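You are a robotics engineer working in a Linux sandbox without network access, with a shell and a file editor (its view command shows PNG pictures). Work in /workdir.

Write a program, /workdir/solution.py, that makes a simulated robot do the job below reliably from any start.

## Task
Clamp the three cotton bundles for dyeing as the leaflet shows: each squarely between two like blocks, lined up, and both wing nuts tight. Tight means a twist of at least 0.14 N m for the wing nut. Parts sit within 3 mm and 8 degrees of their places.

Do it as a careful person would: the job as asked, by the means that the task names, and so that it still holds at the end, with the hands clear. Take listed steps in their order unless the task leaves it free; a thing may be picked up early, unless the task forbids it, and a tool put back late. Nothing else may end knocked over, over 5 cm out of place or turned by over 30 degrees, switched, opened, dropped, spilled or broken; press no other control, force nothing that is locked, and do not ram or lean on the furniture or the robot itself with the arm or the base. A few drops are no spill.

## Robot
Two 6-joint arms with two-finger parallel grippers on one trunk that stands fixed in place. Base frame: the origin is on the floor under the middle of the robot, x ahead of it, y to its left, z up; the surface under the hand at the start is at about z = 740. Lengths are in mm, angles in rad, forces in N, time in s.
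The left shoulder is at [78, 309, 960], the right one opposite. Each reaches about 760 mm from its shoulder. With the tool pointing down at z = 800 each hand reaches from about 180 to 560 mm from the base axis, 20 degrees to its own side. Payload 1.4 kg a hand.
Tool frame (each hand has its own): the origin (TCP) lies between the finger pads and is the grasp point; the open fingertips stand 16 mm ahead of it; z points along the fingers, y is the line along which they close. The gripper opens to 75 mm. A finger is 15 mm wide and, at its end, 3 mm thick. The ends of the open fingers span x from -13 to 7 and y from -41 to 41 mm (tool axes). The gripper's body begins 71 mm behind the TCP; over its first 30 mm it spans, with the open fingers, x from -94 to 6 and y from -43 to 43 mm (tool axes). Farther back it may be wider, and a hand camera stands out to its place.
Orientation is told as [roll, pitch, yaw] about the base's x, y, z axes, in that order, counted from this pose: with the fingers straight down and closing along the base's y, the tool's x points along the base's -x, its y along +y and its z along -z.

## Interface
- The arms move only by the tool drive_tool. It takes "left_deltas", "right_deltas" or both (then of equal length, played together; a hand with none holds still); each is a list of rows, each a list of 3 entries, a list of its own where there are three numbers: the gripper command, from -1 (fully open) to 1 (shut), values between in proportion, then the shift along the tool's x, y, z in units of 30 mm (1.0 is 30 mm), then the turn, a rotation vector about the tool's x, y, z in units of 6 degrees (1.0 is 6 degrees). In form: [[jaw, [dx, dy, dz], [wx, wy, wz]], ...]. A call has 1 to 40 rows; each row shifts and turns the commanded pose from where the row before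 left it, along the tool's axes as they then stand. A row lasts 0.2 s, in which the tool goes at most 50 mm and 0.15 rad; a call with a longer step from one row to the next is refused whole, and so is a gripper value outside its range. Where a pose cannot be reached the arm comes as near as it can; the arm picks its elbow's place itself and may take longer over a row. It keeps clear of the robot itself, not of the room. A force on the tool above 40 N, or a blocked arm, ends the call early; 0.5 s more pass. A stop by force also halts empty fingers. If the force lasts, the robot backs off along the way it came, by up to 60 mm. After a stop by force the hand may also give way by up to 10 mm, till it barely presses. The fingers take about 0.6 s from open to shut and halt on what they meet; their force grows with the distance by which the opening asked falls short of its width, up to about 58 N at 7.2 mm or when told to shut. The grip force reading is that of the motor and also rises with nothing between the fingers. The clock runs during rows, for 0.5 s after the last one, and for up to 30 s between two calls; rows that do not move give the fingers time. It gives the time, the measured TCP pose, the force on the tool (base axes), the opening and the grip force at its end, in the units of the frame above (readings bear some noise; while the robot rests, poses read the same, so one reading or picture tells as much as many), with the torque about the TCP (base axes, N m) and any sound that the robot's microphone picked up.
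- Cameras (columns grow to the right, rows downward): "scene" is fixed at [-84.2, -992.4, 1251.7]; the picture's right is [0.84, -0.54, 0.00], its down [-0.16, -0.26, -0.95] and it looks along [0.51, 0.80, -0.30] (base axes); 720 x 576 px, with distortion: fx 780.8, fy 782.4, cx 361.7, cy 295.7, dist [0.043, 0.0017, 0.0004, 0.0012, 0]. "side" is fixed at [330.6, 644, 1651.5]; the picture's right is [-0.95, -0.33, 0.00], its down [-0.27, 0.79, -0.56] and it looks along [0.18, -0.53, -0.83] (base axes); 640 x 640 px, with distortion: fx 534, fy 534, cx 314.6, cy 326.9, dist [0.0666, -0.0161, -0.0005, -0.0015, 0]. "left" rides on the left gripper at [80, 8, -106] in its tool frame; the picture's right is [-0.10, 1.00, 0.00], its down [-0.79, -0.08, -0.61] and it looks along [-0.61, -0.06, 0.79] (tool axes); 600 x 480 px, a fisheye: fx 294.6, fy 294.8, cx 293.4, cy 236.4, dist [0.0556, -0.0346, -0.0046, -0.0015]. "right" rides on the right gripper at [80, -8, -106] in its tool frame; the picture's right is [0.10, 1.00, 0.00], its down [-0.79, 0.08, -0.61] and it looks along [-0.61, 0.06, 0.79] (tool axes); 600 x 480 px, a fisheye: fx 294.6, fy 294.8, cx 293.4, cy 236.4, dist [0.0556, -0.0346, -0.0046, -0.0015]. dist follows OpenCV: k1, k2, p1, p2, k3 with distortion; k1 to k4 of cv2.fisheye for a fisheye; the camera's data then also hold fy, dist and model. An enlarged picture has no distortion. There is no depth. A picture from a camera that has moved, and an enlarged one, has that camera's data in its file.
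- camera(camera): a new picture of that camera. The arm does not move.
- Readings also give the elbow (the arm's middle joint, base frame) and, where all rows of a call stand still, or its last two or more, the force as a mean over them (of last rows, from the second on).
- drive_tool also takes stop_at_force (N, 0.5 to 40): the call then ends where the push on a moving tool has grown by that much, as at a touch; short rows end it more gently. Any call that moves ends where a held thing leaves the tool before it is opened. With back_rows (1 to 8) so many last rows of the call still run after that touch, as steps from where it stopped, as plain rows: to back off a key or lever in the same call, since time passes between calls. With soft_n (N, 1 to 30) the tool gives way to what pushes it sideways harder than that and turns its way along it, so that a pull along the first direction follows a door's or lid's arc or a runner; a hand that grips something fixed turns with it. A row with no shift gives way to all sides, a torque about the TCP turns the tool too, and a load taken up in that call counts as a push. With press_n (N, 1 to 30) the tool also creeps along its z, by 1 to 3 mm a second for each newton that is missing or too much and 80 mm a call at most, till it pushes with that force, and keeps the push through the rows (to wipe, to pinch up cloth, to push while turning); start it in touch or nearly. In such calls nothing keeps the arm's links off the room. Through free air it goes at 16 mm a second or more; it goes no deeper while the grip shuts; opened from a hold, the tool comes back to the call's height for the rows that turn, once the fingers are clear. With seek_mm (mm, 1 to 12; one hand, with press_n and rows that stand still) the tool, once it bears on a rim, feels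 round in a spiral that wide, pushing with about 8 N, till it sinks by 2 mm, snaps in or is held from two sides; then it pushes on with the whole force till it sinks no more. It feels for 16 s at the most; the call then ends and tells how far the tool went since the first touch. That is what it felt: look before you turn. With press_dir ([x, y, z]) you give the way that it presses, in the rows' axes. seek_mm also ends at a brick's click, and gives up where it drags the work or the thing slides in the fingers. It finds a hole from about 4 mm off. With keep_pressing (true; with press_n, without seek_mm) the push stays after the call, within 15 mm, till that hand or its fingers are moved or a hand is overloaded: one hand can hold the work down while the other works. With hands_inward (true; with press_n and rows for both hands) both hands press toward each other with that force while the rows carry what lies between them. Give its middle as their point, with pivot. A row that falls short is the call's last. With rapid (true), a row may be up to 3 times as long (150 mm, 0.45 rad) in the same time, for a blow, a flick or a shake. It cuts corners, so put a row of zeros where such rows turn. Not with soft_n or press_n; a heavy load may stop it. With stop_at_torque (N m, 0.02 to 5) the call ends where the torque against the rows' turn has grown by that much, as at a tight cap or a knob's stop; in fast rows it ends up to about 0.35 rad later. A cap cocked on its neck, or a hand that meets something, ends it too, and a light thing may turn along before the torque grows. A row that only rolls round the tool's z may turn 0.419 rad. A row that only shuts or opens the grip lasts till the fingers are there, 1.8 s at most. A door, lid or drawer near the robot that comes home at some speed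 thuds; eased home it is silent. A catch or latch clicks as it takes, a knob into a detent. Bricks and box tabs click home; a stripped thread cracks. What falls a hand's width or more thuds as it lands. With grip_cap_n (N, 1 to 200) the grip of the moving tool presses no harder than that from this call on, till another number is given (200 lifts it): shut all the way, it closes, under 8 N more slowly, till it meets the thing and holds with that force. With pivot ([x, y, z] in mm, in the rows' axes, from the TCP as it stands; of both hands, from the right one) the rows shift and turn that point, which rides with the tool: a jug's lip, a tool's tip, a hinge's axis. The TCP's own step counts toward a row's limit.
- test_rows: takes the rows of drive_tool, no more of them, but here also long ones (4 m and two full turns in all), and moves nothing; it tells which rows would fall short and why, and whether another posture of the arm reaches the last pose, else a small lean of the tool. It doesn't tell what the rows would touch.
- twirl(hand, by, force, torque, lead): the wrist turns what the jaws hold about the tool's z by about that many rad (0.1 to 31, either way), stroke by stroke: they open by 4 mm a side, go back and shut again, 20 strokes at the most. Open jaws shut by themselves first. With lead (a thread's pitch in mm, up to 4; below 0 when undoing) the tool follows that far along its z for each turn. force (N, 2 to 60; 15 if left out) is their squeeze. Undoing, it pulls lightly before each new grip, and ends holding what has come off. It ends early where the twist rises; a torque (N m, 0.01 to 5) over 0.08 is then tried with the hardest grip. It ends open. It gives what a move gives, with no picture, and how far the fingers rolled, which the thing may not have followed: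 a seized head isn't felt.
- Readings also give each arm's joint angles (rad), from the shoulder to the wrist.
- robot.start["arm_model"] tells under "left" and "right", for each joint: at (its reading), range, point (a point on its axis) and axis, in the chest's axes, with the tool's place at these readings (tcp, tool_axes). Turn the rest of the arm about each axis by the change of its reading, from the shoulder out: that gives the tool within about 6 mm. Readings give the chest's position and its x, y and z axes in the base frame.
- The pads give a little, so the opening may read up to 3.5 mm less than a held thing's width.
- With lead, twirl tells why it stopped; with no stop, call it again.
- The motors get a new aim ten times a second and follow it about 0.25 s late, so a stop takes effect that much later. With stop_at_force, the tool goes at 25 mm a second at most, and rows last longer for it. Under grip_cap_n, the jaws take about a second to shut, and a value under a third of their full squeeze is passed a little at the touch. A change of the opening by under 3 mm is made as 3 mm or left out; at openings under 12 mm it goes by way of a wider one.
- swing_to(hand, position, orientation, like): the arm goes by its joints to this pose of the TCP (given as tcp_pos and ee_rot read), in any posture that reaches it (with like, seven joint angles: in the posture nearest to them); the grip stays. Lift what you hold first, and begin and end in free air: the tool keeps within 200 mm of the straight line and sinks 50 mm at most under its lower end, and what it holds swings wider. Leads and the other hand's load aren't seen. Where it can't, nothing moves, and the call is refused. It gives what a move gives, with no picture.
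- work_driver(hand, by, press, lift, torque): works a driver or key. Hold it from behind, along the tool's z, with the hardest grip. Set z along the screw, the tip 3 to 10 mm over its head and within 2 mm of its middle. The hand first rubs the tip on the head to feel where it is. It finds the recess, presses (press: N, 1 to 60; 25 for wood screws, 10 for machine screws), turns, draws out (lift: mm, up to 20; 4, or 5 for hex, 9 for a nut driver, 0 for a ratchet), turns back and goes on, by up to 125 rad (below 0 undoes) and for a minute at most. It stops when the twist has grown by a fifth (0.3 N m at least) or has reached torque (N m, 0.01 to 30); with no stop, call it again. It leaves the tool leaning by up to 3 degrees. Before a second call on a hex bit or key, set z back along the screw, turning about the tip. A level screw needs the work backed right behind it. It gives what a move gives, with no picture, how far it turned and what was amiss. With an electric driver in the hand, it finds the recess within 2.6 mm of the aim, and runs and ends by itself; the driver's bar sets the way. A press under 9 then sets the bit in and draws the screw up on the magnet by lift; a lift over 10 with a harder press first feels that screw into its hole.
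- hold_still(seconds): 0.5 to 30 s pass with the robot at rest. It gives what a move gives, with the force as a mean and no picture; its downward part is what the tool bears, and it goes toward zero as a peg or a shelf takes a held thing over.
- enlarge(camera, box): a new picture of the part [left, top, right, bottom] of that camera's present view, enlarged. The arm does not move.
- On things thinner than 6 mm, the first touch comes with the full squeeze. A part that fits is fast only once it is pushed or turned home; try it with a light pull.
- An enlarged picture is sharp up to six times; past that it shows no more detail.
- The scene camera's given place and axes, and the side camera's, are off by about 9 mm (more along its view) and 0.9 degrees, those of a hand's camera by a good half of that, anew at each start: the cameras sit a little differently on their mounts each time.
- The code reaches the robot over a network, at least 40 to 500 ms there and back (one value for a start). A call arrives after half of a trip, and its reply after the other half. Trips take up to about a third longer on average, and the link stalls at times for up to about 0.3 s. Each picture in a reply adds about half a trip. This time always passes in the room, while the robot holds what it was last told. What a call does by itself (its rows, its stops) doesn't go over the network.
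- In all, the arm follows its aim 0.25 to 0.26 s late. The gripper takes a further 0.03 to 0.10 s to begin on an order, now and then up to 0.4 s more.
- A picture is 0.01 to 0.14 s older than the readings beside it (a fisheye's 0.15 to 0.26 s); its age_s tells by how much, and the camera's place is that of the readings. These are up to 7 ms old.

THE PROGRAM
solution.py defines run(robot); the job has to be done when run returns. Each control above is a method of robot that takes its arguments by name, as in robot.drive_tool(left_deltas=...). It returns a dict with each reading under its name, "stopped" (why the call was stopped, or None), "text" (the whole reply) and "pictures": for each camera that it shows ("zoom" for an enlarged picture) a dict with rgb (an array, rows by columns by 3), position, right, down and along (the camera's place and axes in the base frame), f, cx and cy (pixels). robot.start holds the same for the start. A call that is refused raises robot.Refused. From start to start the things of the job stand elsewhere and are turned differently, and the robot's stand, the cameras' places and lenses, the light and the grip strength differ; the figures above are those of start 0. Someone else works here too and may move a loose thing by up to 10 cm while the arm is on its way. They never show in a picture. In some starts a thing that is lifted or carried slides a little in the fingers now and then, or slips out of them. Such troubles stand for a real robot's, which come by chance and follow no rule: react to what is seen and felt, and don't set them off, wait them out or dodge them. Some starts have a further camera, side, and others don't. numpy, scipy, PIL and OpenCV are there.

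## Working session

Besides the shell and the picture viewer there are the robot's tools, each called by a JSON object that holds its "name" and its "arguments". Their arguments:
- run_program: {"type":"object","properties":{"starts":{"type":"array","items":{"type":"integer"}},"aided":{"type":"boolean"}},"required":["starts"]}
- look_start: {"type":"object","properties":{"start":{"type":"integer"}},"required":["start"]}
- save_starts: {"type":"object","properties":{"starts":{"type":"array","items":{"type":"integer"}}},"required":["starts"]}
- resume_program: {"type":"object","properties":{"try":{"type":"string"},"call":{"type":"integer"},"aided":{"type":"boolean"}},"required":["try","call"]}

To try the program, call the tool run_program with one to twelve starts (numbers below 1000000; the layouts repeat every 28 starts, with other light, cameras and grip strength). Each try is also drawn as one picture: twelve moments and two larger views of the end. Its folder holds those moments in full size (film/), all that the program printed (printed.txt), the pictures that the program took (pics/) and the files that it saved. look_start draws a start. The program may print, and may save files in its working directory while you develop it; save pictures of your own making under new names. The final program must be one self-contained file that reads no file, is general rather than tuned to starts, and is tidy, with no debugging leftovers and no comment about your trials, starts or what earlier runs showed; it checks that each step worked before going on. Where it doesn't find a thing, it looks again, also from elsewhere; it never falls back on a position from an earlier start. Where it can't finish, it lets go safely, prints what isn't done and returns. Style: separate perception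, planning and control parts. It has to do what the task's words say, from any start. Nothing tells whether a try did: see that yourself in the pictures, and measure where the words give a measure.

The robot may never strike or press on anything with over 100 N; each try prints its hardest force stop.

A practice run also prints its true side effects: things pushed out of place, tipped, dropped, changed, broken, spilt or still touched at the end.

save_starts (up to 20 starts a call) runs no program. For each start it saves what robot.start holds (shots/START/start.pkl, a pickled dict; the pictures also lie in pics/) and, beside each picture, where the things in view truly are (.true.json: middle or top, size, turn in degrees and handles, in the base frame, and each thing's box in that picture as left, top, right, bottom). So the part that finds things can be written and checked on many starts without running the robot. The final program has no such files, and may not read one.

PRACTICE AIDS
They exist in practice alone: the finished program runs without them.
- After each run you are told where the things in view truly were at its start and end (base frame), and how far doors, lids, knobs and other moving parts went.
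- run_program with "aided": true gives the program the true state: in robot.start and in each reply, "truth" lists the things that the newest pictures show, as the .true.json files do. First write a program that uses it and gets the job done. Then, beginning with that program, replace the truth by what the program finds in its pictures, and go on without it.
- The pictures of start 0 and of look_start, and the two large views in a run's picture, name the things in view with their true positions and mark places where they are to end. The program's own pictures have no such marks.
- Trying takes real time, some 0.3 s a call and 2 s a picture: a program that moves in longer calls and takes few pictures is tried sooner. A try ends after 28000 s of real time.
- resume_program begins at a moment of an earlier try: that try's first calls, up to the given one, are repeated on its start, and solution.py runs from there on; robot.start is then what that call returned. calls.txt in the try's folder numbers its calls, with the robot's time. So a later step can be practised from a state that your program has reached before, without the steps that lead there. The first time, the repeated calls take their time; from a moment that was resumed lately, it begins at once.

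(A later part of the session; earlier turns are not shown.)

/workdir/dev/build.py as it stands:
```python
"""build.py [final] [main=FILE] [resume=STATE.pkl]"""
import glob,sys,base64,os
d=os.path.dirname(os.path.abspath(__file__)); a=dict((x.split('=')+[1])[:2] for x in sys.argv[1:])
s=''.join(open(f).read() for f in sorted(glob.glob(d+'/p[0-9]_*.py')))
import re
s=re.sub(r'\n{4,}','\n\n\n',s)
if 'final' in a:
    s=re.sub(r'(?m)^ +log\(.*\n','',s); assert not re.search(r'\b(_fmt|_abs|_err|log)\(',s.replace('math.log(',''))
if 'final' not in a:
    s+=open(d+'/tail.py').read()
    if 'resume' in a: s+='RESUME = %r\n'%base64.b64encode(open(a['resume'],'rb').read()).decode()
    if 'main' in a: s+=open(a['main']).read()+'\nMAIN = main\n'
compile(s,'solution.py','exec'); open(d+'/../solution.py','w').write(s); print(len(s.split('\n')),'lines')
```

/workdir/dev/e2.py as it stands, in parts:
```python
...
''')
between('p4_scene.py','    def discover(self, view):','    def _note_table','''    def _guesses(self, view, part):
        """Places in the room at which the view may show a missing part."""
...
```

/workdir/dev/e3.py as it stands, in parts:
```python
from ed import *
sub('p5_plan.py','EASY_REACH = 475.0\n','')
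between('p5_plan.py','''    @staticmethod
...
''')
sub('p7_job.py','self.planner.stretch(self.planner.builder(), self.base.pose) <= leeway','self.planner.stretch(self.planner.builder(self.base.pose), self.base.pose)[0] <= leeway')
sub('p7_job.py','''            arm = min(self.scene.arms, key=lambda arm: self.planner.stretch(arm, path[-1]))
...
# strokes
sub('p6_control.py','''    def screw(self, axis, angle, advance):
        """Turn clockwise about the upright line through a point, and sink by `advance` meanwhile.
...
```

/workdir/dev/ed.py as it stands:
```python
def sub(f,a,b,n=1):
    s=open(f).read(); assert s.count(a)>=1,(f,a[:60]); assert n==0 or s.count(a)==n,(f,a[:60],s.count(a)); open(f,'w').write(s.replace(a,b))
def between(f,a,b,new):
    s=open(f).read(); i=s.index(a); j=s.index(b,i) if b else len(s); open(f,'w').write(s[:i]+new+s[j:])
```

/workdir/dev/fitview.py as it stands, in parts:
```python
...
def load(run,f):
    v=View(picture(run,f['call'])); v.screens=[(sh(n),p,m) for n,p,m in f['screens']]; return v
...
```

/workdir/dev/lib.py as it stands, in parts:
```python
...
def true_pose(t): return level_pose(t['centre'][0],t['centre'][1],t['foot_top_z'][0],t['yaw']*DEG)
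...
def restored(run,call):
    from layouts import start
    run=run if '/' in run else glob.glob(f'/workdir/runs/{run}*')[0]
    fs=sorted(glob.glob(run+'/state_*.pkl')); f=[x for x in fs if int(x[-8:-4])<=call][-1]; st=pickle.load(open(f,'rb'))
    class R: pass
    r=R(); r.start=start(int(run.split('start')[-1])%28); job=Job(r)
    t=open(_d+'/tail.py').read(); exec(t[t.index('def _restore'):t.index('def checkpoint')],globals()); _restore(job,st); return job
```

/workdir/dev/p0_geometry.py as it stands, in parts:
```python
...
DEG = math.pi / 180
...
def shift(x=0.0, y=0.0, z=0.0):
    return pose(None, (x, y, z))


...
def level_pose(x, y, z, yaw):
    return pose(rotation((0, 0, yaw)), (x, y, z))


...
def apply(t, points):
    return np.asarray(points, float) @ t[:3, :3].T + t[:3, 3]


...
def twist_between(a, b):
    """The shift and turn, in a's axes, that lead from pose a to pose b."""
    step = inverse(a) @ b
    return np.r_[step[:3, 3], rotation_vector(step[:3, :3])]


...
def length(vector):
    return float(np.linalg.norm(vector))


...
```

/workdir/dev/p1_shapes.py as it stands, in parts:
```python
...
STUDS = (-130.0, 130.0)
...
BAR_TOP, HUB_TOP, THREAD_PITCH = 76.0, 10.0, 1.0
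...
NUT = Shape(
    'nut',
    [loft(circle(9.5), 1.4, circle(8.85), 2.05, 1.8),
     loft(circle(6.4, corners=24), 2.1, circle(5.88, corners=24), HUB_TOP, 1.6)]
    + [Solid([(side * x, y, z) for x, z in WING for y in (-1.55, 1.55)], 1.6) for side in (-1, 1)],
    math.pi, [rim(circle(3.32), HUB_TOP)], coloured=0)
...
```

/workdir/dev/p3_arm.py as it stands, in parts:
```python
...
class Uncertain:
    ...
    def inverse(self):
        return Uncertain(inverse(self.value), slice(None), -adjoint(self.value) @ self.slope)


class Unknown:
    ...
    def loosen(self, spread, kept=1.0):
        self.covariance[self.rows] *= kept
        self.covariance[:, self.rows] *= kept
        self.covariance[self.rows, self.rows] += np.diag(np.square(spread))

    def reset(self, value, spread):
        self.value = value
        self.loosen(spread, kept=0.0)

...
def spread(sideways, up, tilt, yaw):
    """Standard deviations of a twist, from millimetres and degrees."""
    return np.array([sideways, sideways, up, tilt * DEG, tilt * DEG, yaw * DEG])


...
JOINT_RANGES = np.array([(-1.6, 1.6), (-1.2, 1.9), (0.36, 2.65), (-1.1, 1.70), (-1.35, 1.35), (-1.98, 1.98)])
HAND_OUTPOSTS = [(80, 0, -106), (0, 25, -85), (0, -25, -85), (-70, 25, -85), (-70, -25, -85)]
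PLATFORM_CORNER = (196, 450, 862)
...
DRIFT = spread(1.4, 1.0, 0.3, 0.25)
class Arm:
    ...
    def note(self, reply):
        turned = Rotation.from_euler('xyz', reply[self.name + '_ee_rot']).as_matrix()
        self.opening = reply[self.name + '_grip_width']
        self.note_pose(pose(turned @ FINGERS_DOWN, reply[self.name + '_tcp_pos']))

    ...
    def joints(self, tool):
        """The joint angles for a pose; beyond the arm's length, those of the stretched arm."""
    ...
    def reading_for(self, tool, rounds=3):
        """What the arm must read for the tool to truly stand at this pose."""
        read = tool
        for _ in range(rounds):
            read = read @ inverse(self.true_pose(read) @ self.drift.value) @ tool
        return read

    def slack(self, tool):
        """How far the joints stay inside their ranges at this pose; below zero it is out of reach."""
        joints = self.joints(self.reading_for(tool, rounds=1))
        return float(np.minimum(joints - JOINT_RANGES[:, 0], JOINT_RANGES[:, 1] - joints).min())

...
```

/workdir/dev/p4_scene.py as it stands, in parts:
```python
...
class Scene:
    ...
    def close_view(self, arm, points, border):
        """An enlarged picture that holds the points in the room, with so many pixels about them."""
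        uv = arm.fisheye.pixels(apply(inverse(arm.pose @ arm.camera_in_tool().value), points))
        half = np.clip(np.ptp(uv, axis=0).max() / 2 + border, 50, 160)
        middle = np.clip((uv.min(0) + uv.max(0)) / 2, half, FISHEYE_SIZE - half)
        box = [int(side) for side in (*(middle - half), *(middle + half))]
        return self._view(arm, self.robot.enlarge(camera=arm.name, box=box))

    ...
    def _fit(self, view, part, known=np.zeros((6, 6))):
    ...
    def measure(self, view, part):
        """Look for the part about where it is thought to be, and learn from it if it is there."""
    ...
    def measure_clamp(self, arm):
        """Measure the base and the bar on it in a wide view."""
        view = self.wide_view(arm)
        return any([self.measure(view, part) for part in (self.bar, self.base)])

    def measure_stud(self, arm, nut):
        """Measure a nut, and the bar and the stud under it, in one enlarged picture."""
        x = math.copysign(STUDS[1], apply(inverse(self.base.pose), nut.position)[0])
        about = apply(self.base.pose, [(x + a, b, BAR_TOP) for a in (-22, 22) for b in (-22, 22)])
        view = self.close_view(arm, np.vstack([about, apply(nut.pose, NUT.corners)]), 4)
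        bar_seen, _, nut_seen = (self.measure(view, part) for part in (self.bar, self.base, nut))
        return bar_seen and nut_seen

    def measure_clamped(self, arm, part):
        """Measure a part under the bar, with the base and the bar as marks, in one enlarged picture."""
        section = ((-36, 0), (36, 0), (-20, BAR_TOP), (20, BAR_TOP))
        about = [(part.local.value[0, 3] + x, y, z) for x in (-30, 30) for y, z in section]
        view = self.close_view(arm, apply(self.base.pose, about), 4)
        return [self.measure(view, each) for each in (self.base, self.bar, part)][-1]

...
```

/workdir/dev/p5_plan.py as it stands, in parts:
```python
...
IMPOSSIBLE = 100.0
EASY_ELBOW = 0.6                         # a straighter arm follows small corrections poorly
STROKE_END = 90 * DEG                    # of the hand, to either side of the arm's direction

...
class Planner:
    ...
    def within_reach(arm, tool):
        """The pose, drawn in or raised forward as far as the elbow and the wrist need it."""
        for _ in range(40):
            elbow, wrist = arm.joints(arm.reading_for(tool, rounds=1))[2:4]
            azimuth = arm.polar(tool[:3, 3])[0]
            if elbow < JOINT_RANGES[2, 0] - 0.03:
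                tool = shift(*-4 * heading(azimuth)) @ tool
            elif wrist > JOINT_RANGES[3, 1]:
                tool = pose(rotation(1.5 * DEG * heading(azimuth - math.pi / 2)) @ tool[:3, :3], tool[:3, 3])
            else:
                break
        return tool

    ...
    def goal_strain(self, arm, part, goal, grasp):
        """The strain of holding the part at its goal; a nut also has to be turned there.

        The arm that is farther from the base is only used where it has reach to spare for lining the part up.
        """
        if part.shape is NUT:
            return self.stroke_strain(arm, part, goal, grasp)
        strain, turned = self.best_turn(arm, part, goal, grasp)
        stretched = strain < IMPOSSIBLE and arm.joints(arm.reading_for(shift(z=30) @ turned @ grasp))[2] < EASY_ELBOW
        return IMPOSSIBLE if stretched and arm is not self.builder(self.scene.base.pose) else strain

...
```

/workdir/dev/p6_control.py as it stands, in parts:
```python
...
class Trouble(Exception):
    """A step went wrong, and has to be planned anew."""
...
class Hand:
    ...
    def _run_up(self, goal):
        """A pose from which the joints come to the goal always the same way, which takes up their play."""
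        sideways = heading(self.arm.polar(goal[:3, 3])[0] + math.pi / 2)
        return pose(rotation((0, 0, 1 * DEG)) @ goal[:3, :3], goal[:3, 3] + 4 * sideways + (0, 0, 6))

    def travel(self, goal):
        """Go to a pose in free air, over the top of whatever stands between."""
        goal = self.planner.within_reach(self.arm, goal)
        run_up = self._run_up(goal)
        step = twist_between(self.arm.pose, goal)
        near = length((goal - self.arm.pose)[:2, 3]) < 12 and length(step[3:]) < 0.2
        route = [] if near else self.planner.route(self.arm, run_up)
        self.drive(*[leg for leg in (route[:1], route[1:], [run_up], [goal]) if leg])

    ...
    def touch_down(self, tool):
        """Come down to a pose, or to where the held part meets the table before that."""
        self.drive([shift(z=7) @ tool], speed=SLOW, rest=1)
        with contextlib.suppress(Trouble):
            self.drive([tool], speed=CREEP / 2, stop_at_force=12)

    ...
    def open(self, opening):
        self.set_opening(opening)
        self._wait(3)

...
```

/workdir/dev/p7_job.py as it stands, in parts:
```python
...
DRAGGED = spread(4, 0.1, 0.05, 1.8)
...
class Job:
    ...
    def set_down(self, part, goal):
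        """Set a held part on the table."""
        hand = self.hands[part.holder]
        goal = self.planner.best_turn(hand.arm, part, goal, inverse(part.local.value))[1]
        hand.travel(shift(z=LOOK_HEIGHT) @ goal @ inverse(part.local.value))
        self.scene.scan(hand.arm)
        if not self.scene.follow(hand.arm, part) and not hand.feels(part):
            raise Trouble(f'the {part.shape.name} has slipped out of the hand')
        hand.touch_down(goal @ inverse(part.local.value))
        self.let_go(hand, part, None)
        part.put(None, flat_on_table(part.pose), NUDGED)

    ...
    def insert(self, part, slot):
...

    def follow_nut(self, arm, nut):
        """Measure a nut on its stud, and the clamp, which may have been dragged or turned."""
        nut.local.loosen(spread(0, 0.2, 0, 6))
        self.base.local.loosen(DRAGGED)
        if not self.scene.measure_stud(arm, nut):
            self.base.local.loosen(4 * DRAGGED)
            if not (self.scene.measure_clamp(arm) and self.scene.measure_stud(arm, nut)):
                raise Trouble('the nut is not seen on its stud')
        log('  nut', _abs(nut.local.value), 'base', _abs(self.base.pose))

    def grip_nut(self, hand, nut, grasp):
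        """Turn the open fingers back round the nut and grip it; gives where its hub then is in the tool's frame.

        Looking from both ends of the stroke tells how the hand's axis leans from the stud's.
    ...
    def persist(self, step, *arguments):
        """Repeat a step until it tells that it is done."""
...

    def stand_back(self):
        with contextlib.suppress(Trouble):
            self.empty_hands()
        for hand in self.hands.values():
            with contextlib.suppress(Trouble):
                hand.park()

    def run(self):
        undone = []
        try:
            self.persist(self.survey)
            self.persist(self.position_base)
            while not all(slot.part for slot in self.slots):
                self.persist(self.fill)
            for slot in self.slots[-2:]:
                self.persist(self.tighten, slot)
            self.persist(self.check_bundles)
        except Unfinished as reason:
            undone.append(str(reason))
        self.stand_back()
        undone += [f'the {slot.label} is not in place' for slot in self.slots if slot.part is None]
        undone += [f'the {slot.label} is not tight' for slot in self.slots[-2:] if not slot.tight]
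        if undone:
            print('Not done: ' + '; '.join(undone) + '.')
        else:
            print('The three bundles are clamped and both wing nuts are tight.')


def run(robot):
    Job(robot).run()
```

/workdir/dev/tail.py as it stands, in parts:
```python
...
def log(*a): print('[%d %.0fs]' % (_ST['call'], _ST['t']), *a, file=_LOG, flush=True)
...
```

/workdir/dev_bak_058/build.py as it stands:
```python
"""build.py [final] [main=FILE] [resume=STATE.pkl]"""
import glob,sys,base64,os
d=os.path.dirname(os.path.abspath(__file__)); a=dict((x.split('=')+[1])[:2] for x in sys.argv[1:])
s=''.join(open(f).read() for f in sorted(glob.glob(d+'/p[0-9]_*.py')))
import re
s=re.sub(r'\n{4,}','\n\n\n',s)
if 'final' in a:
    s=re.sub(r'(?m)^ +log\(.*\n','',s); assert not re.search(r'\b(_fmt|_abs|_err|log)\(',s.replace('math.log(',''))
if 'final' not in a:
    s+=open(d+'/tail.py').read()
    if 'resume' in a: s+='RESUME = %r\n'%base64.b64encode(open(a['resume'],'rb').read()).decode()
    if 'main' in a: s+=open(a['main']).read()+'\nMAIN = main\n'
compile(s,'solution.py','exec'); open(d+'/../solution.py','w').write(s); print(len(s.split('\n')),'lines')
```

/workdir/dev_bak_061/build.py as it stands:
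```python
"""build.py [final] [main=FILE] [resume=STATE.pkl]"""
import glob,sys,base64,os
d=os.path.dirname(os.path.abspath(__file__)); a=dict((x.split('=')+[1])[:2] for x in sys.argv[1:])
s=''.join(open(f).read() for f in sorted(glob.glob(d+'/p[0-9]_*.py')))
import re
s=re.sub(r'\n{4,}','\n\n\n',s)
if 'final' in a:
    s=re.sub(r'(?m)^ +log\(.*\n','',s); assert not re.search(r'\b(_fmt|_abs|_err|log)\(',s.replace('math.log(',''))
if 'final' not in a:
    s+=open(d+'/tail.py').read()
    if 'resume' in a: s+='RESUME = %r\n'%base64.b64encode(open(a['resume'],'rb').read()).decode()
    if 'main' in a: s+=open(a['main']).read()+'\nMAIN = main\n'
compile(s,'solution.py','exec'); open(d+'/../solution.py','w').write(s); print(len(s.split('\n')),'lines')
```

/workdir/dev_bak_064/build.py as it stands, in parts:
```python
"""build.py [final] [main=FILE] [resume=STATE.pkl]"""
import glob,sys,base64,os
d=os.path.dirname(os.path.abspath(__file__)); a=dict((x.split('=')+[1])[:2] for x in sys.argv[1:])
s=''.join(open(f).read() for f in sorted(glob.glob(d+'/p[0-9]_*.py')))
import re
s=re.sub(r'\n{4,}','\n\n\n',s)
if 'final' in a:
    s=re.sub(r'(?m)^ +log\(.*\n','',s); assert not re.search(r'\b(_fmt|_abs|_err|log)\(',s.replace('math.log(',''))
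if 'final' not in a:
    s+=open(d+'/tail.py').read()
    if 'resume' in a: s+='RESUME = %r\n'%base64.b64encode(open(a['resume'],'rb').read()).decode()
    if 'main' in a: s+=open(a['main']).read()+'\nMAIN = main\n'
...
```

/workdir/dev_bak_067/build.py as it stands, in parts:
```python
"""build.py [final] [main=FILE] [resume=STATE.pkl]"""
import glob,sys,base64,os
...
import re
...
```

```bash
cd /workdir/dev; export OMP_NUM_THREADS=1 OPENBLAS_NUM_THREADS=1; ls ../runs/082_start302/*.pkl | tail -5; cat lib.py | head -40; cat t_plan.py | head -30
```

```text
../runs/082_start302/state_0170.pkl
../runs/082_start302/state_0195.pkl
../runs/082_start302/state_0201.pkl
../runs/082_start302/trace.pkl
../runs/082_start302/truths.pkl
import glob,os,pickle,sys
_d=os.path.dirname(os.path.abspath(__file__))
for _f in sorted(glob.glob(_d+'/p[0-9]_*.py')): exec(compile(open(_f).read(),_f,'exec'))
from mont import mont
sys.path.insert(0,'/workdir')
np.set_printoptions(precision=2,suppress=True,linewidth=200)
def overlay(view,items,S=2,crop=None):
    im=cv2.resize(view.rgb.astype(np.uint8),None,fx=S,fy=S,interpolation=cv2.INTER_CUBIC); allp=[]
    for shape,place in items:
        e=project_edges(view,shape,place); allp.append(e.uv)
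        for p,o in zip(e.uv,e.outline): cv2.circle(im,tuple(int(round(x*16)) for x in (p+.5)*S-.5),14,(255,0,255) if o else (0,255,0),-1,cv2.LINE_AA,4)
    if crop and len(np.vstack(allp)):
        p=np.vstack(allp)*S; c=(p.min(0)+p.max(0))/2; r=(p.max(0)-p.min(0)).max()/2+crop
        im=cv2.getRectSubPix(im,(int(2*r),int(2*r)),tuple(c))
    return im
def true_pose(t): return level_pose(t['centre'][0],t['centre'][1],t['foot_top_z'][0],t['yaw']*DEG)
def reading_pose(r,h): return pose(Rotation.from_euler('xyz',r[h+'_ee_rot']).as_matrix()@FINGERS_DOWN,r[h+'_tcp_pos'])
def restored(run,call):
    from layouts import start
    run=run if '/' in run else glob.glob(f'/workdir/runs/{run}*')[0]
    fs=sorted(glob.glob(run+'/state_*.pkl')); f=[x for x in fs if int(x[-8:-4])<=call][-1]; st=pickle.load(open(f,'rb'))
    class R: pass
    r=R(); r.start=start(int(run.split('start')[-1])%28); job=Job(r)
    t=open(_d+'/tail.py').read(); exec(t[t.index('def _restore'):t.index('def checkpoint')],globals()); _restore(job,st); return job
from lib import *
from layouts import truth,start
import time
class R: pass
def make(s):
    r=R(); r.start=start(s); sc=Scene(r); T=truth(s); P=[]
    for t in T:
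        n=t['name']; k=[k for k in('round','square','triangle','bundle','bar','base','nut') if k in n]
        if not k: continue
        p=[p for p in sc.parts if p.shape.name==k[0] and not p.found][0]; p.put(None,true_pose(t),NUDGED); p.found=True
    for a in sc.arms: a.errors.value[3]=float(os.environ.get('W',0))*DEG
    for a in sc.arms:
        v=View(r.start['pictures'][a.name]); v.arm=a; sc._note_table(v)
    pts=np.vstack([apply(p.pose,p.shape.corners)[:,:2] for p in sc.parts if p.found])
    o=np.vstack([sc.table_outline,pts]); lo,hi=o.min(0),o.max(0); sc.table_depth=pts[:,0].max()+25
    sc.table_outline=np.float32([(lo[0]+8,lo[1]),(850,lo[1]),(850,max(hi[1],lo[1]+1100)),(lo[0]+8,max(hi[1],lo[1]+1100))])
    return sc,[t for t in T if 'leaflet' in t['name']]
def bring(pl,p,a,out,kept=(),goal=None):
    t0=time.time(); m=pl.relay(p,a,goal,kept)
    if m:
        if p.shape is BAR: out.append('bar>%s%s%d'%(m.arm.name[0],m.goal[:2,3].astype(int),yaw_of(m.goal)/DEG)+'(%.0fs)'%(time.time()-t0))
        p.put(None,m.goal,NUDGED); return True
    d=pl.drag(p,a)
    if d:
        arm,tools=d; step=(apply(tools[-1],(0,0,16))-apply(tools[0],(0,0,16)))*(1,1,0)
        out.append('HOOK' if apply(tools[0],(0,0,16))[2]<748 else 'press'); out.append('%s~%s%s el%.2f tilt%d roll%d(%.0fs)'%(p.shape.name,arm.name[0],step[:2].astype(int),arm.joints(tools[0])[2],tilt_of(tools[0])/DEG,arm.joints(tools[0])[5]/DEG,time.time()-t0))
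        p.put(None,shift(*step)@p.pose,NUDGED); return True
    out.append('STUCK '+p.shape.name+'(%.0fs)'%(time.time()-t0)); return False
def play(sc,out):
    pl=Planner(sc); b=sc.base
```

```bash
cd /workdir/dev; export OMP_NUM_THREADS=1 OPENBLAS_NUM_THREADS=1; cat > /tmp/t.py <<'E'
import sys; sys.path.insert(0,'/workdir/dev')
from lib import *
job=restored('082_start302',201); arm=job.scene.arms[0]; pl=job.planner
print('errors',arm.errors.value[:12]/DEG, arm.errors.value[12:], 'drift',twist_between(np.eye(4),arm.drift.value))
print('now',arm.joints(arm.read))
for h in (0,15,30,45,60):
    t=shift(z=h)@arm.pose
    w=pl.within_reach(arm,t)
    print(h,[round(arm.joints(arm.reading_for(t,rounds=r))[2],3) for r in (0,1,2,3,4,5,8)], 'drawn',(w-t)[:3,3],[round(arm.joints(arm.reading_for(w,rounds=r))[2],3) for r in (0,1,2,3,4,5,8)])
E
python /tmp/t.py
```

```text
errors [-0.5  -0.27  0.4   1.77 -2.01  9.59  0.67  0.78  1.51  0.16 -0.95 -0.24] [17.27 29.14  5.65] drift [ 0.09  0.08 -0.01 -0.    0.   -0.  ]
now [ 0.37 -0.1   1.83  1.12  0.05 -0.1 ]
0 [np.float64(1.729), np.float64(1.845), np.float64(1.829), np.float64(1.826), np.float64(1.826), np.float64(1.826), np.float64(1.826)] drawn [0. 0. 0.] [np.float64(1.729), np.float64(1.845), np.float64(1.829), np.float64(1.826), np.float64(1.826), np.float64(1.826), np.float64(1.826)]
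15 [np.float64(1.676), np.float64(1.793), np.float64(1.777), np.float64(1.773), np.float64(1.773), np.float64(1.773), np.float64(1.773)] drawn [0. 0. 0.] [np.float64(1.676), np.float64(1.793), np.float64(1.777), np.float64(1.773), np.float64(1.773), np.float64(1.773), np.float64(1.773)]
30 [np.float64(1.62), np.float64(1.738), np.float64(1.721), np.float64(1.717), np.float64(1.718), np.float64(1.718), np.float64(1.718)] drawn [0. 0. 0.] [np.float64(1.62), np.float64(1.738), np.float64(1.721), np.float64(1.717), np.float64(1.718), np.float64(1.718), np.float64(1.718)]
45 [np.float64(1.561), np.float64(1.68), np.float64(1.663), np.float64(1.659), np.float64(1.659), np.float64(1.659), np.float64(1.659)] drawn [0. 0. 0.] [np.float64(1.561), np.float64(1.68), np.float64(1.663), np.float64(1.659), np.float64(1.659), np.float64(1.659), np.float64(1.659)]
60 [np.float64(1.499), np.float64(1.619), np.float64(1.601), np.float64(1.597), np.float64(1.598), np.float64(1.598), np.float64(1.598)] drawn [0. 0. 0.] [np.float64(1.499), np.float64(1.619), np.float64(1.601), np.float64(1.597), np.float64(1.598), np.float64(1.598), np.float64(1.598)]
```

```bash
cd /workdir/dev; export OMP_NUM_THREADS=1 OPENBLAS_NUM_THREADS=1; cat > /tmp/t.py <<'E'
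import sys; sys.path.insert(0,'/workdir/dev')
from lib import *
job=restored('082_start302',201); arm=job.scene.arms[0]; pl=job.planner
T=pickle.load(open('/workdir/runs/082_start302/trace.pkl','rb'))
arm.note([t for t in T if t[0]==199][0][2])
print('now',arm.joints(arm.read))
for h in (0,15,30,45,60):
    t=shift(z=h)@arm.pose
    w=pl.within_reach(arm,t)
    print(h,np.array([arm.joints(arm.reading_for(t,rounds=r))[2] for r in (0,1,2,3,4,5,8)]), 'drawn',(w-t)[:3,3],np.array([arm.joints(arm.reading_for(w,rounds=r))[2] for r in (0,1,2,3,4,5,8)]))
t=shift(z=45)@arm.pose
read=t
for r in range(5):
    print(r,arm.joints(read),read[:3,3],twist_between(arm.true_pose(read),t))
    read = read @ inverse(arm.true_pose(read) @ arm.drift.value) @ t
E
python /tmp/t.py
```

```text
now [0.21 1.28 0.38 1.22 0.22 0.6 ]
0 [0.   0.46 0.38 0.37 0.38 0.38 0.38] drawn [0. 0. 0.] [0.   0.46 0.38 0.37 0.38 0.38 0.38]
15 [0.   0.44 0.35 0.34 0.34 0.34 0.34] drawn [0. 0. 0.] [0.   0.44 0.35 0.34 0.34 0.34 0.34]
30 [0.  0.4 0.3 0.3 0.3 0.3 0.3] drawn [0. 0. 0.] [0.  0.4 0.3 0.3 0.3 0.3 0.3]
45 [0.   0.35 0.23 0.23 0.24 0.24 0.24] drawn [0. 0. 0.] [0.   0.35 0.23 0.23 0.24 0.24 0.24]
60 [0.   0.29 0.11 0.13 0.13 0.13 0.13] drawn [-3.88 -0.97  0.  ] [0.   0.38 0.27 0.27 0.27 0.27 0.27]
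0 [0.25 1.39 0.   1.55 0.17 0.73] [606.22 436.24 809.35] [16.05  4.46 -7.3   0.02 -0.07  0.15]
1 [0.21 1.21 0.35 1.31 0.21 0.6 ] [592.91 424.19 812.2 ] [-3.76 -1.61 -0.54 -0.01 -0.   -0.  ]
2 [0.21 1.27 0.23 1.38 0.22 0.6 ] [596.4  425.6  813.92] [-0.13  0.8   0.03 -0.    0.    0.  ]
3 [0.21 1.27 0.23 1.38 0.22 0.6 ] [595.9  426.23 813.95] [0.13 0.06 0.03 0.   0.   0.  ]
4 [0.21 1.26 0.24 1.38 0.22 0.6 ] [595.78 426.19 813.88] [ 0.01 -0.02 -0.    0.   -0.   -0.  ]
```

```bash
cd /workdir/dev; export OMP_NUM_THREADS=1 OPENBLAS_NUM_THREADS=1; cat fitview.py; python fitview.py 082_start305 1017 1020 1023 2>&1 | tail -3; grep -h " bar 9 OK" ../runs/082_*/log.txt | awk '{ if ($11<0.2) {s=int($9*10)/10; h[s]++} } END {for (k in h) print k, h[k]}' | sort
```

```text
"""fitview.py RUNFOLDER fit numbers... [refit] -> m.png (magenta/green: fit; yellow: expected)"""
from lib import *
import json
from PIL import Image
SH={s.name:s for s in BLOCKS+[BUNDLE,BAR,BASE,NUT,PALM,gripper_shape(39)]}
sh=lambda n: SH[n] if isinstance(n,str) else finger_shape(n)
def picture(run,call):
    calls=[int(l.split()[0]) for l in open(run+'/calls.txt') if l.split()[-1] in('camera','enlarge')]
    fs=sorted((f for f in glob.glob(run+'/pics/*.png') if not os.path.basename(f).startswith('000')),key=lambda f:int(os.path.basename(f).split('_')[0]))
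    f=fs[calls.index(call)-len(calls)]; j=json.load(open(f[:-3]+'json')); j['rgb']=np.array(Image.open(f).convert('RGB')); return j
def load(run,f):
    v=View(picture(run,f['call'])); v.screens=[(sh(n),p,m) for n,p,m in f['screens']]; return v
def folder(x): return x if '/' in x else glob.glob(f'/workdir/runs/{x}*')[0]
if __name__=='__main__':
    run=folder(sys.argv[1]); F=pickle.load(open(run+'/fits.pkl','rb')); ims=[]; A=sys.argv[2:]
    for i in [int(x) for x in A if x.isdigit()]:
        f=F[i]; v=load(run,f); s=sh(f['shape']); place,sup=f['place'],f['support']
        if 'refit' in A: fit=match(v,s,f['expected'],f['doubt']); place,sup=fit.place,fit.support
        e=project_edges(v,s,place); ext=np.ptp(e.uv,axis=0).max() if len(e.uv) else 600; S=int(np.clip(450/ext,1,8))
        im=overlay(v,[(s,place)] if 'bare' not in A else [],S=S,crop=None if 'full' in A or 'bare' in A else 60); im=cv2.resize(im,(600,int(600*im.shape[0]/im.shape[1])))
        cv2.putText(im,'#%d c%d %s %.2f'%(i,f['call'],f['shape'],sup),(4,22),0,.7,(255,0,0),2); ims.append(im)
    mont(ims,cols=min(3,len(ims)),w=600 if len(ims)<7 else 480)
0.4 1
0.5 3
0.6 22
0.7 27
0.8 54
0.9 310
1 70
```

View /workdir/m.png

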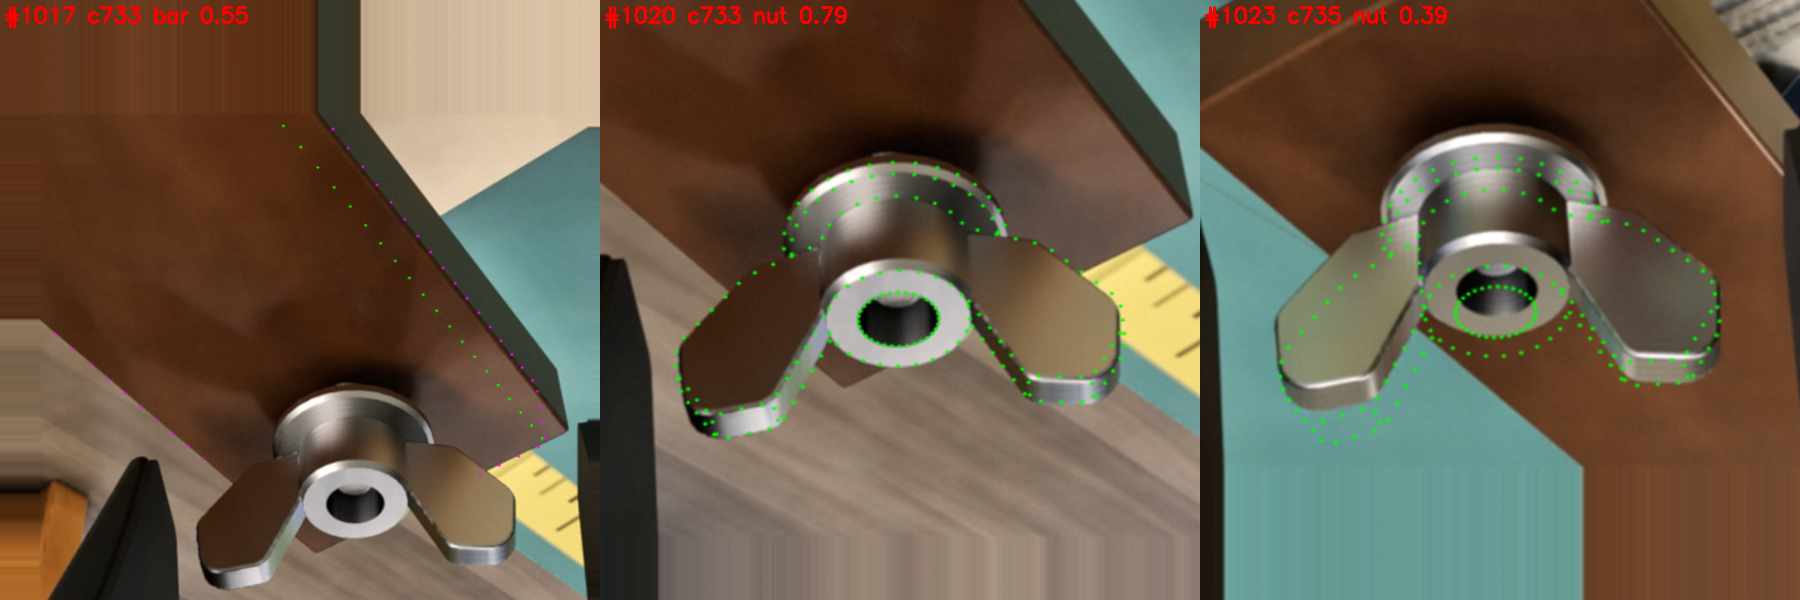

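```bash
cd /workdir/dev; export OMP_NUM_THREADS=1 OPENBLAS_NUM_THREADS=1; grep -n "reading_for" p*.py | cut -c1-160; python - <<'E'
from ed import *
sub('p3_arm.py', '''    def slack(self, tool):
        """How far the joints stay inside their ranges at this pose; below zero it is out of reach."""
        joints = self.joints(self.reading_for(tool, rounds=1))
''', '''    def joints_for(self, tool):
        """The joint angles at which the tool truly stands at this pose; a nearly straight arm needs more care."""
        joints = self.joints(self.reading_for(tool, rounds=1))
        return joints if joints[2] > EASY_ELBOW else self.joints(self.reading_for(tool))

    def slack(self, tool):
        """How far the joints stay inside their ranges at this pose; below zero it is out of reach."""
        joints = self.joints_for(tool)
''')
sub('p3_arm.py', '''HAND_OUTPOSTS =''', '''EASY_ELBOW = 0.6                         # a straighter arm follows small corrections poorly
HAND_OUTPOSTS =''')
sub('p5_plan.py', '''EASY_ELBOW = 0.6                         # a straighter arm follows small corrections poorly
''', '')
sub('p5_plan.py', 'arm.joints(arm.reading_for(tool, rounds=1))[2:4]', 'arm.joints_for(tool)[2:4]')
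sub('p5_plan.py', 'arm.joints(arm.reading_for(shift(z=30) @ turned @ grasp))[2]', 'arm.joints_for(shift(z=30) @ turned @ grasp)[2]')
sub('p6_control.py', '''        run_up = self._run_up(goal)
''', '''        run_up = self.planner.within_reach(self.arm, self._run_up(goal))
''')
sub('p7_job.py', '''        hand.touch_down(goal @ inverse(part.local.value))
''', '''        hand.touch_down(self.planner.within_reach(hand.arm, goal @ inverse(part.local.value)))
''')
between('p7_job.py', '    def stand_back(self):', '    def run(self):', '''    def stand_back(self):
        for step in [self.empty_hands] * 3 + [hand.park for hand in self.hands.values()]:
            with contextlib.suppress(Trouble):
                step()

''')
between('p4_scene.py', '    def measure_stud(self', '    def measure_clamped', '''    def _stud_view(self, arm, nut):
        """An enlarged picture of a nut and the bar under it."""
        x = math.copysign(STUDS[1], apply(inverse(self.base.pose), nut.position)[0])
        about = apply(self.base.pose, [(x + a, b, BAR_TOP) for a in (-22, 22) for b in (-22, 22)])
        return self.close_view(arm, np.vstack([about, apply(nut.pose, NUT.corners)]), 4)

    def measure_stud(self, arm, nut):
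        """Measure a nut, and the bar and the stud under it, beginning with the one that shows best."""
        view = self._stud_view(arm, nut)
        parts = sorted((self.bar, nut), key=lambda part: -self._fit(view, part).support) + [self.base]
        return all([self.measure(view, part) for part in parts][:2])

    def find_on_stud(self, arm, nut):
        """Search for a nut on its stud, at any height and however it is turned."""
        def support(guess):
            nut.local.reset(guess, spread(0.2, 2, 0.5, 10))
            return self._fit(view, nut).support

        view, x = self._stud_view(arm, nut), math.copysign(STUDS[1], nut.local.value[0, 3])
        self.measure(view, self.bar)
        support(max((level_pose(x, 0, BAR_TOP + z, yaw * DEG) for z in (1, 5) for yaw in range(0, 180, 15)),
                    key=support))
        return self.measure(view, nut)

''')
between('p7_job.py', '    def follow_nut(self', "        log('  nut'", '''    def follow_nut(self, arm, nut):
        """Measure a nut on its stud, and the clamp, which may have been dragged or turned."""
        def on_stud():
            return length(np.abs(nut.local.value[:2, 3]) - (STUDS[1], 0)) < 2

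        nut.local.loosen(spread(0, 0.2, 0, 6))
        self.base.local.loosen(DRAGGED)
        if not (self.scene.measure_stud(arm, nut) and on_stud()):
            self.base.local.loosen(4 * DRAGGED)
            arm.drift.loosen(2 * DRIFT)
            if not (self.scene.measure_clamp(arm) and self.scene.find_on_stud(arm, nut) and on_stud()):
                raise Trouble('the nut is not seen on its stud')
''')
E
grep -h -E "  nut \(" ../runs/082_*/log.txt | sed -E 's/.* nut \(//' | awk '{x=($1<0?-$1:$1)-130; d=sqrt(x*x+$2*$2); h[int(d*2)/2]++} END {for (k in h) print k,h[k]}' | sort -n; grep -h -E " nut 1[12] (OK|FAIL)" ../runs/082_start30[346789]*/log.txt ../runs/082_start31*/log.txt | awk '{h[$7" "int($9*10)/10]++} END {for (k in h) print k,h[k]}' | sort
```

```text
p3_arm.py:178:    def reading_for(self, tool, rounds=3):
p3_arm.py:187:        joints = self.joints(self.reading_for(tool, rounds=1))
p3_arm.py:192:        outposts = apply(self.reading_for(tool, rounds=1), HAND_OUTPOSTS)
p5_plan.py:110:            elbow, wrist = arm.joints(arm.reading_for(tool, rounds=1))[2:4]
p5_plan.py:229:        stretched = strain < IMPOSSIBLE and arm.joints(arm.reading_for(shift(z=30) @ turned @ grasp))[2] < EASY_ELBOW
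p6_control.py:47:            for read in map(self.arm.reading_for, leg):
0 531
0.5 98
1 37
1.5 2
2.5 3
3.5 3
7.5 1
8 1
FAIL 0 1
FAIL 0.1 2
FAIL 0.2 1
FAIL 0.3 1
OK 0.6 37
OK 0.7 458
OK 0.8 457
```

```bash
cd /workdir/dev; export OMP_NUM_THREADS=1 OPENBLAS_NUM_THREADS=1; cat m_rest.py; ls ../runs/082_start305/state_07*; cat > m_tight.py <<'E'
def main(job):
    job.slots[-2].tight = True
    job.persist(job.tighten, job.slots[-1]); job.persist(job.check_bundles); job.stand_back()
E
python build.py main=m_tight.py resume=../runs/082_start305/state_0738.pkl
```

```text
def main(job):
    job.scene.robot.camera(camera='scene')
    _wrap(Hand, 'screw', lambda s, r, *a: verdict(job, job.scene.robot, False) if abs(a[1]) > 0.5 else None)
    _wrap(Job, 'grip_nut', lambda s, r, *a: verdict(job, job.scene.robot, False))
    _wrap(Job, 'line_up', lambda s, r, *a: verdict(job, job.scene.robot, False))
    for slot in job.slots:
        if slot.part is None:
            job.persist(job.fill, slot)
    for slot in job.slots[-2:]:
        job.persist(job.tighten, slot)
    job.stand_back()
../runs/082_start305/state_0706.pkl
../runs/082_start305/state_0738.pkl
../runs/082_start305/state_0743.pkl
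../runs/082_start305/state_0748.pkl
../runs/082_start305/state_0753.pkl
../runs/082_start305/state_0758.pkl
../runs/082_start305/state_0763.pkl
../runs/082_start305/state_0768.pkl
../runs/082_start305/state_0773.pkl
../runs/082_start305/state_0778.pkl
../runs/082_start305/state_0783.pkl
../runs/082_start305/state_0788.pkl
../runs/082_start305/state_0793.pkl
../runs/082_start305/state_0798.pkl
2576 lines
```

{"name": "resume_program", "arguments": {"try": "082_start305", "call": 738, "aided": true}}

```text
start 305: the program ran to its end; ended at 1833 s after 140 calls; force stops 0; side effects: none; picture: runs/083_start305/film.png
truly, at the start (base frame, mm): dye clamp base middle [517.0, 87.0, 784.0], turned -79.0 degrees; round resist block middle [412.0, 212.0, 748.0], turned -105.0 degrees; round resist block middle [446.0, 316.0, 748.0], turned -87.0 degrees; folded cotton bundle middle [614.0, -128.0, 750.0], turned -133.0 degrees; square resist block middle [502.0, 389.0, 748.0], turned -83.0 degrees; square resist block middle [683.0, 500.0, 748.0], turned -127.0 degrees; folded cotton bundle middle [569.0, -223.0, 750.0], turned -75.0 degrees; triangle resist block middle [506.0, 469.0, 748.0], turned -66.0 degrees; triangle resist block middle [536.0, 313.0, 748.0], turned -67.0 degrees; folded cotton bundle middle [677.0, -254.0, 750.0], turned -52.0 degrees; clamp bar middle [650.0, 165.0, 746.0], turned -90.0 degrees; wing nut middle [436.0, -149.0, 750.0], turned -103.0 degrees; wing nut middle [393.0, -262.0, 750.0], turned -52.0 degrees
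truly, at the end (base frame, mm): dye clamp base middle [435.0, 141.0, 784.0], turned -99.0 degrees; round resist block middle [447.0, 217.0, 796.0], turned -94.0 degrees; round resist block middle [447.0, 217.0, 760.0], turned -176.0 degrees; folded cotton bundle middle [436.0, 142.0, 778.0], turned -99.0 degrees; square resist block middle [436.0, 141.0, 760.0], turned -99.0 degrees; square resist block middle [435.0, 141.0, 796.0], turned 171.0 degrees; folded cotton bundle middle [447.0, 218.0, 778.0], turned -10.0 degrees; triangle resist block middle [425.0, 65.0, 760.0], turned -99.0 degrees; triangle resist block middle [424.0, 66.0, 796.0], turned -99.0 degrees; folded cotton bundle middle [422.0, 66.0, 778.0], turned -99.0 degrees; clamp bar middle [436.0, 142.0, 810.0], turned -99.0 degrees; wing nut middle [414.0, 13.0, 826.0], turned 30.0 degrees; wing nut middle [456.0, 270.0, 826.0], turned -82.0 degrees; centre medallion middle [505.0, -765.0, 744.0], turned -90.0 degrees
ro(-1 -0|0) sq(-0 1|0) tr(1 -0|0) bu(-2 -0|-1) bu(-1 1|0) bu(0 -1|0) ro(-1 -0|-0) sq(0 0|0) tr(-0 -1|0) ba(-1 1|0) nu(-1 1|826) nu(-0 -1|826)
calls 878 sim 1832.6 cpu 69 missing []
```

```bash
cd /workdir/dev; export OMP_NUM_THREADS=1 OPENBLAS_NUM_THREADS=1; sed -n 1,22p ../runs/083*/log.txt | cut -c1-190; grep -c TROUBLE ../runs/083*/log.txt; cat > m_fill.py <<'E'
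def main(job):
    for _ in range(2): job.persist(job.fill)
E
python build.py main=m_fill.py resume=../runs/082_start302/state_0195.pkl
```

```text
[738 0s] CHECKPOINT tighten wing nut by the triangle blocks
[739 1489s] drive_tool left 6  [414.0, 7.7, 879.1] F [0.74, -0.5, 0.45] T [0.02, -0.03, -0.04] w 47.8 0.1 J 0.68 0.74 0.00 1.18 1.19 1.81 1.62 
[740 1489s]   measure #2 bar 9 OK sup 0.80 shown 0.25 d 264 (-0.4 -0.1 0.5|0.8 -0.1 -0.0) onbase est (-0.5 0.5 63.8 yaw 180.0 tilt 0.1) true (0.0 0.0 64.0 yaw -0.0 tilt 0.0) 0
[740 1489s]   measure #3 nut 11 FAIL sup 0.24 shown 1.00 d 164 (-1.1 -3.5 -3.3|0.5 0.6 -15.6) 
[740 1489s]   measure #4 base 10 OK sup 0.84 shown 0.04 d 305 (0.4 0.3 -0.2|0.1 -0.2 -0.1) err [-3.7  1.5  0.4] 0.1
[741 1489s]   measure #5 bar 9 OK sup 0.71 shown 0.58 d 263 (-0.4 0.7 1.5|1.2 -0.6 0.1) onbase est (-0.5 0.5 63.8 yaw 180.0 tilt 0.1) true (0.0 0.0 64.0 yaw -0.0 tilt 0.0) 0
[741 1489s]   measure #6 base 10 OK sup 0.92 shown 0.26 d 305 (0.6 1.4 -1.4|0.7 -0.2 0.2) err [-3.7  1.2  0.4] 0.3
[742 1489s]   measure #7 bar 9 OK sup 0.84 shown 0.25 d 264 (-0.2 0.4 1.2|0.1 0.2 -0.2) onbase est (-0.5 0.5 63.8 yaw 180.0 tilt 0.0) true (0.0 0.0 64.0 yaw -0.0 tilt 0.0) 0
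[742 1489s]   measure #33 nut 11 OK sup 0.77 shown 1.00 d 163 (0.4 0.3 -0.1|-0.6 0.2 15.4) onbase est (130.1 0.2 81.0 yaw 60.3 tilt 0.3) true (129.9 0.6 81.0 yaw -119.0 tilt 0.0) 0
[742 1489s]   nut (130.1 0.2 81.0 yaw 60.3 tilt 0.3) base (429.6 145.4 740.5 yaw -99.9 tilt 0.2)
[743 1489s]   measure #36 bar 9 OK sup 0.86 shown 0.22 d 264 (0.4 0.3 0.3|0.6 -0.2 0.1) onbase est (-0.5 0.5 63.8 yaw 179.9 tilt 0.0) true (0.0 0.0 64.0 yaw -0.0 tilt 0.0) 0
[743 1489s]   measure #37 nut 11 OK sup 0.78 shown 1.00 d 163 (0.2 0.0 -0.3|-0.3 -0.1 -0.2) onbase est (130.1 0.2 81.0 yaw 60.2 tilt 0.3) true (129.9 0.6 81.0 yaw -119.0 tilt 0.0) 0
[743 1489s]   measure #38 base 10 OK sup 0.85 shown 0.05 d 305 (-0.3 0.3 -0.3|0.1 0.0 -0.0) err [-3.4  1.7  0.5] 0.2
[743 1489s]   nut (130.1 0.2 81.0 yaw 60.1 tilt 0.4) base (429.6 145.7 740.5 yaw -99.8 tilt 0.2)
[744 1512s] drive_tool left 5  [408.7, 5.5, 846.2] F [-0.21, 0.06, 0.51] T [0.02, -0.03, 0.02] w 47.8 0.1 J 0.69 0.75 0.00 1.31 1.04 1.81 1.60 
[745 1512s]   measure #41 bar 9 OK sup 0.87 shown 0.21 d 249 (-0.5 1.6 1.3|0.5 -0.4 0.1) onbase est (-0.5 0.5 63.8 yaw 179.9 tilt 0.0) true (0.0 0.0 64.0 yaw -0.0 tilt 0.0) 0
[745 1512s]   measure #42 nut 11 OK sup 0.78 shown 1.00 d 141 (0.1 0.0 0.1|-0.2 -0.0 0.2) onbase est (130.1 0.2 81.0 yaw 60.3 tilt 0.4) true (129.9 0.6 81.0 yaw -119.0 tilt 0.0) 0
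[745 1512s]   measure #43 base 10 OK sup 0.94 shown 0.03 d 284 (0.1 0.3 0.1|0.1 -0.0 -0.0) err [-4.7  1.4  0.5] 0.3
[745 1512s]   nut (130.1 0.2 81.0 yaw 60.3 tilt 0.4) base (428.3 145.4 740.5 yaw -99.7 tilt 0.3)
[746 1515s] drive_tool left 3  [406.4, 5.1, 843.5] F [0.03, -0.21, -0.19] T [0.01, 0.02, -0.02] w 47.8 0.1 J 0.69 0.75 0.00 1.32 1.03 1.80 1.60 
[747 1518s] drive_tool left 6 {'grip_cap_n': 200} [407.0, 4.1, 844.0] F [0.72, 0.11, 0.38] T [-0.03, -0.01, -0.02] w 34.6 52.5 J 0.70 0.75 0.00 1.31 1.03 1.80 1.60 
[748 1526s] drive_tool left 30 {'stop_at_torque': 0.15} [407.7, 9.1, 843.0] F [-1.36, 1.26, 1.2] T [0.12, 0.15, 0.05] w 34.6 53.1 J 0.70 0.74 0.00 1.33 1.02 1.33 -1.51 
0
2575 lines
```

{"name": "resume_program", "arguments": {"try": "082_start302", "call": 195, "aided": true}}

```text
start 302: the program ran to its end; ended at 381 s after 39 calls; force stops 0; side effects: none; picture: runs/084_start302/film.png
truly, at the start (base frame, mm): dye clamp base middle [455.0, 234.0, 784.0], turned 74.0 degrees; round resist block middle [399.0, 457.0, 748.0], turned -64.0 degrees; round resist block middle [600.0, 429.0, 748.0], turned -141.0 degrees; folded cotton bundle middle [474.0, 21.0, 750.0], turned 109.0 degrees; square resist block middle [497.0, 547.0, 748.0], turned -57.0 degrees; square resist block middle [369.0, 526.0, 748.0], turned 43.0 degrees; folded cotton bundle middle [579.0, -90.0, 750.0], turned -53.0 degrees; triangle resist block middle [454.0, 676.0, 748.0], turned -39.0 degrees; triangle resist block middle [533.0, 449.0, 748.0], turned -92.0 degrees; folded cotton bundle middle [377.0, -200.0, 750.0], turned -50.0 degrees; clamp bar middle [602.0, 192.0, 746.0], turned -100.0 degrees; wing nut middle [371.0, 2.0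, 750.0], turned -99.0 degrees; wing nut middle [366.0, -92.0, 750.0], turned -97.0 degrees
truly, at the end (base frame, mm): dye clamp base middle [455.0, 234.0, 784.0], turned 74.0 degrees; round resist block middle [433.0, 161.0, 760.0], turned -35.0 degrees; round resist block middle [433.0, 161.0, 796.0], turned -162.0 degrees; folded cotton bundle middle [433.0, 162.0, 778.0], turned -16.0 degrees; square resist block middle [454.0, 234.0, 760.0], turned -107.0 degrees; square resist block middle [453.0, 234.0, 796.0], turned -16.0 degrees; folded cotton bundle middle [475.0, 307.0, 778.0], turned 74.0 degrees; triangle resist block middle [454.0, 676.0, 748.0], turned -39.0 degrees; triangle resist block middle [484.0, 309.0, 760.0], turned -46.0 degrees; folded cotton bundle middle [455.0, 234.0, 778.0], turned -106.0 degrees; clamp bar middle [602.0, 192.0, 746.0], turned -100.0 degrees; wing nut middle [371.0, 2.0, 750.0], turned -99.0 degrees; wing nut middle [366.0, -92.0, 750.0], turned -97.0 degrees; centre medallion middle [405.0, -615.0, 744.0], turned -90.0 degrees; dye clamp leaflet middle [781.0, 323.0, 873.0], turned -89.0 degrees; blue fabric petal middle [456.0, -716.0, 746.0], turned -79.0 degrees
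ro(-0 1|-0) sq(-0 1|-1) tr(-1 -0|-0) bu(1 1|0) bu(0 0|0) bu(-0 1|0) ro(-0 1|0) sq(-1 2|0)
calls 234 sim 379.3 cpu 11 missing []
```

```bash
cd /workdir/dev; grep -E "TROUBLE|\] >|sits" ../runs/084*/log.txt | cut -c1-150
```

```text
[195 0s] > supply upper round block 
[195 0s] > take round3 left
[201 336s] > insert round3 upper round block
[214 351s]   sits upper round block (0.4 -0.1 -0.0|0.1 -0.1 -0.1)
[214 351s] > supply upper square block 
[214 351s] > take square1 left
[220 364s] > insert square1 upper square block
[233 379s]   sits upper square block (-0.7 -0.1 -0.0|-0.0 -0.2 -0.5)
```

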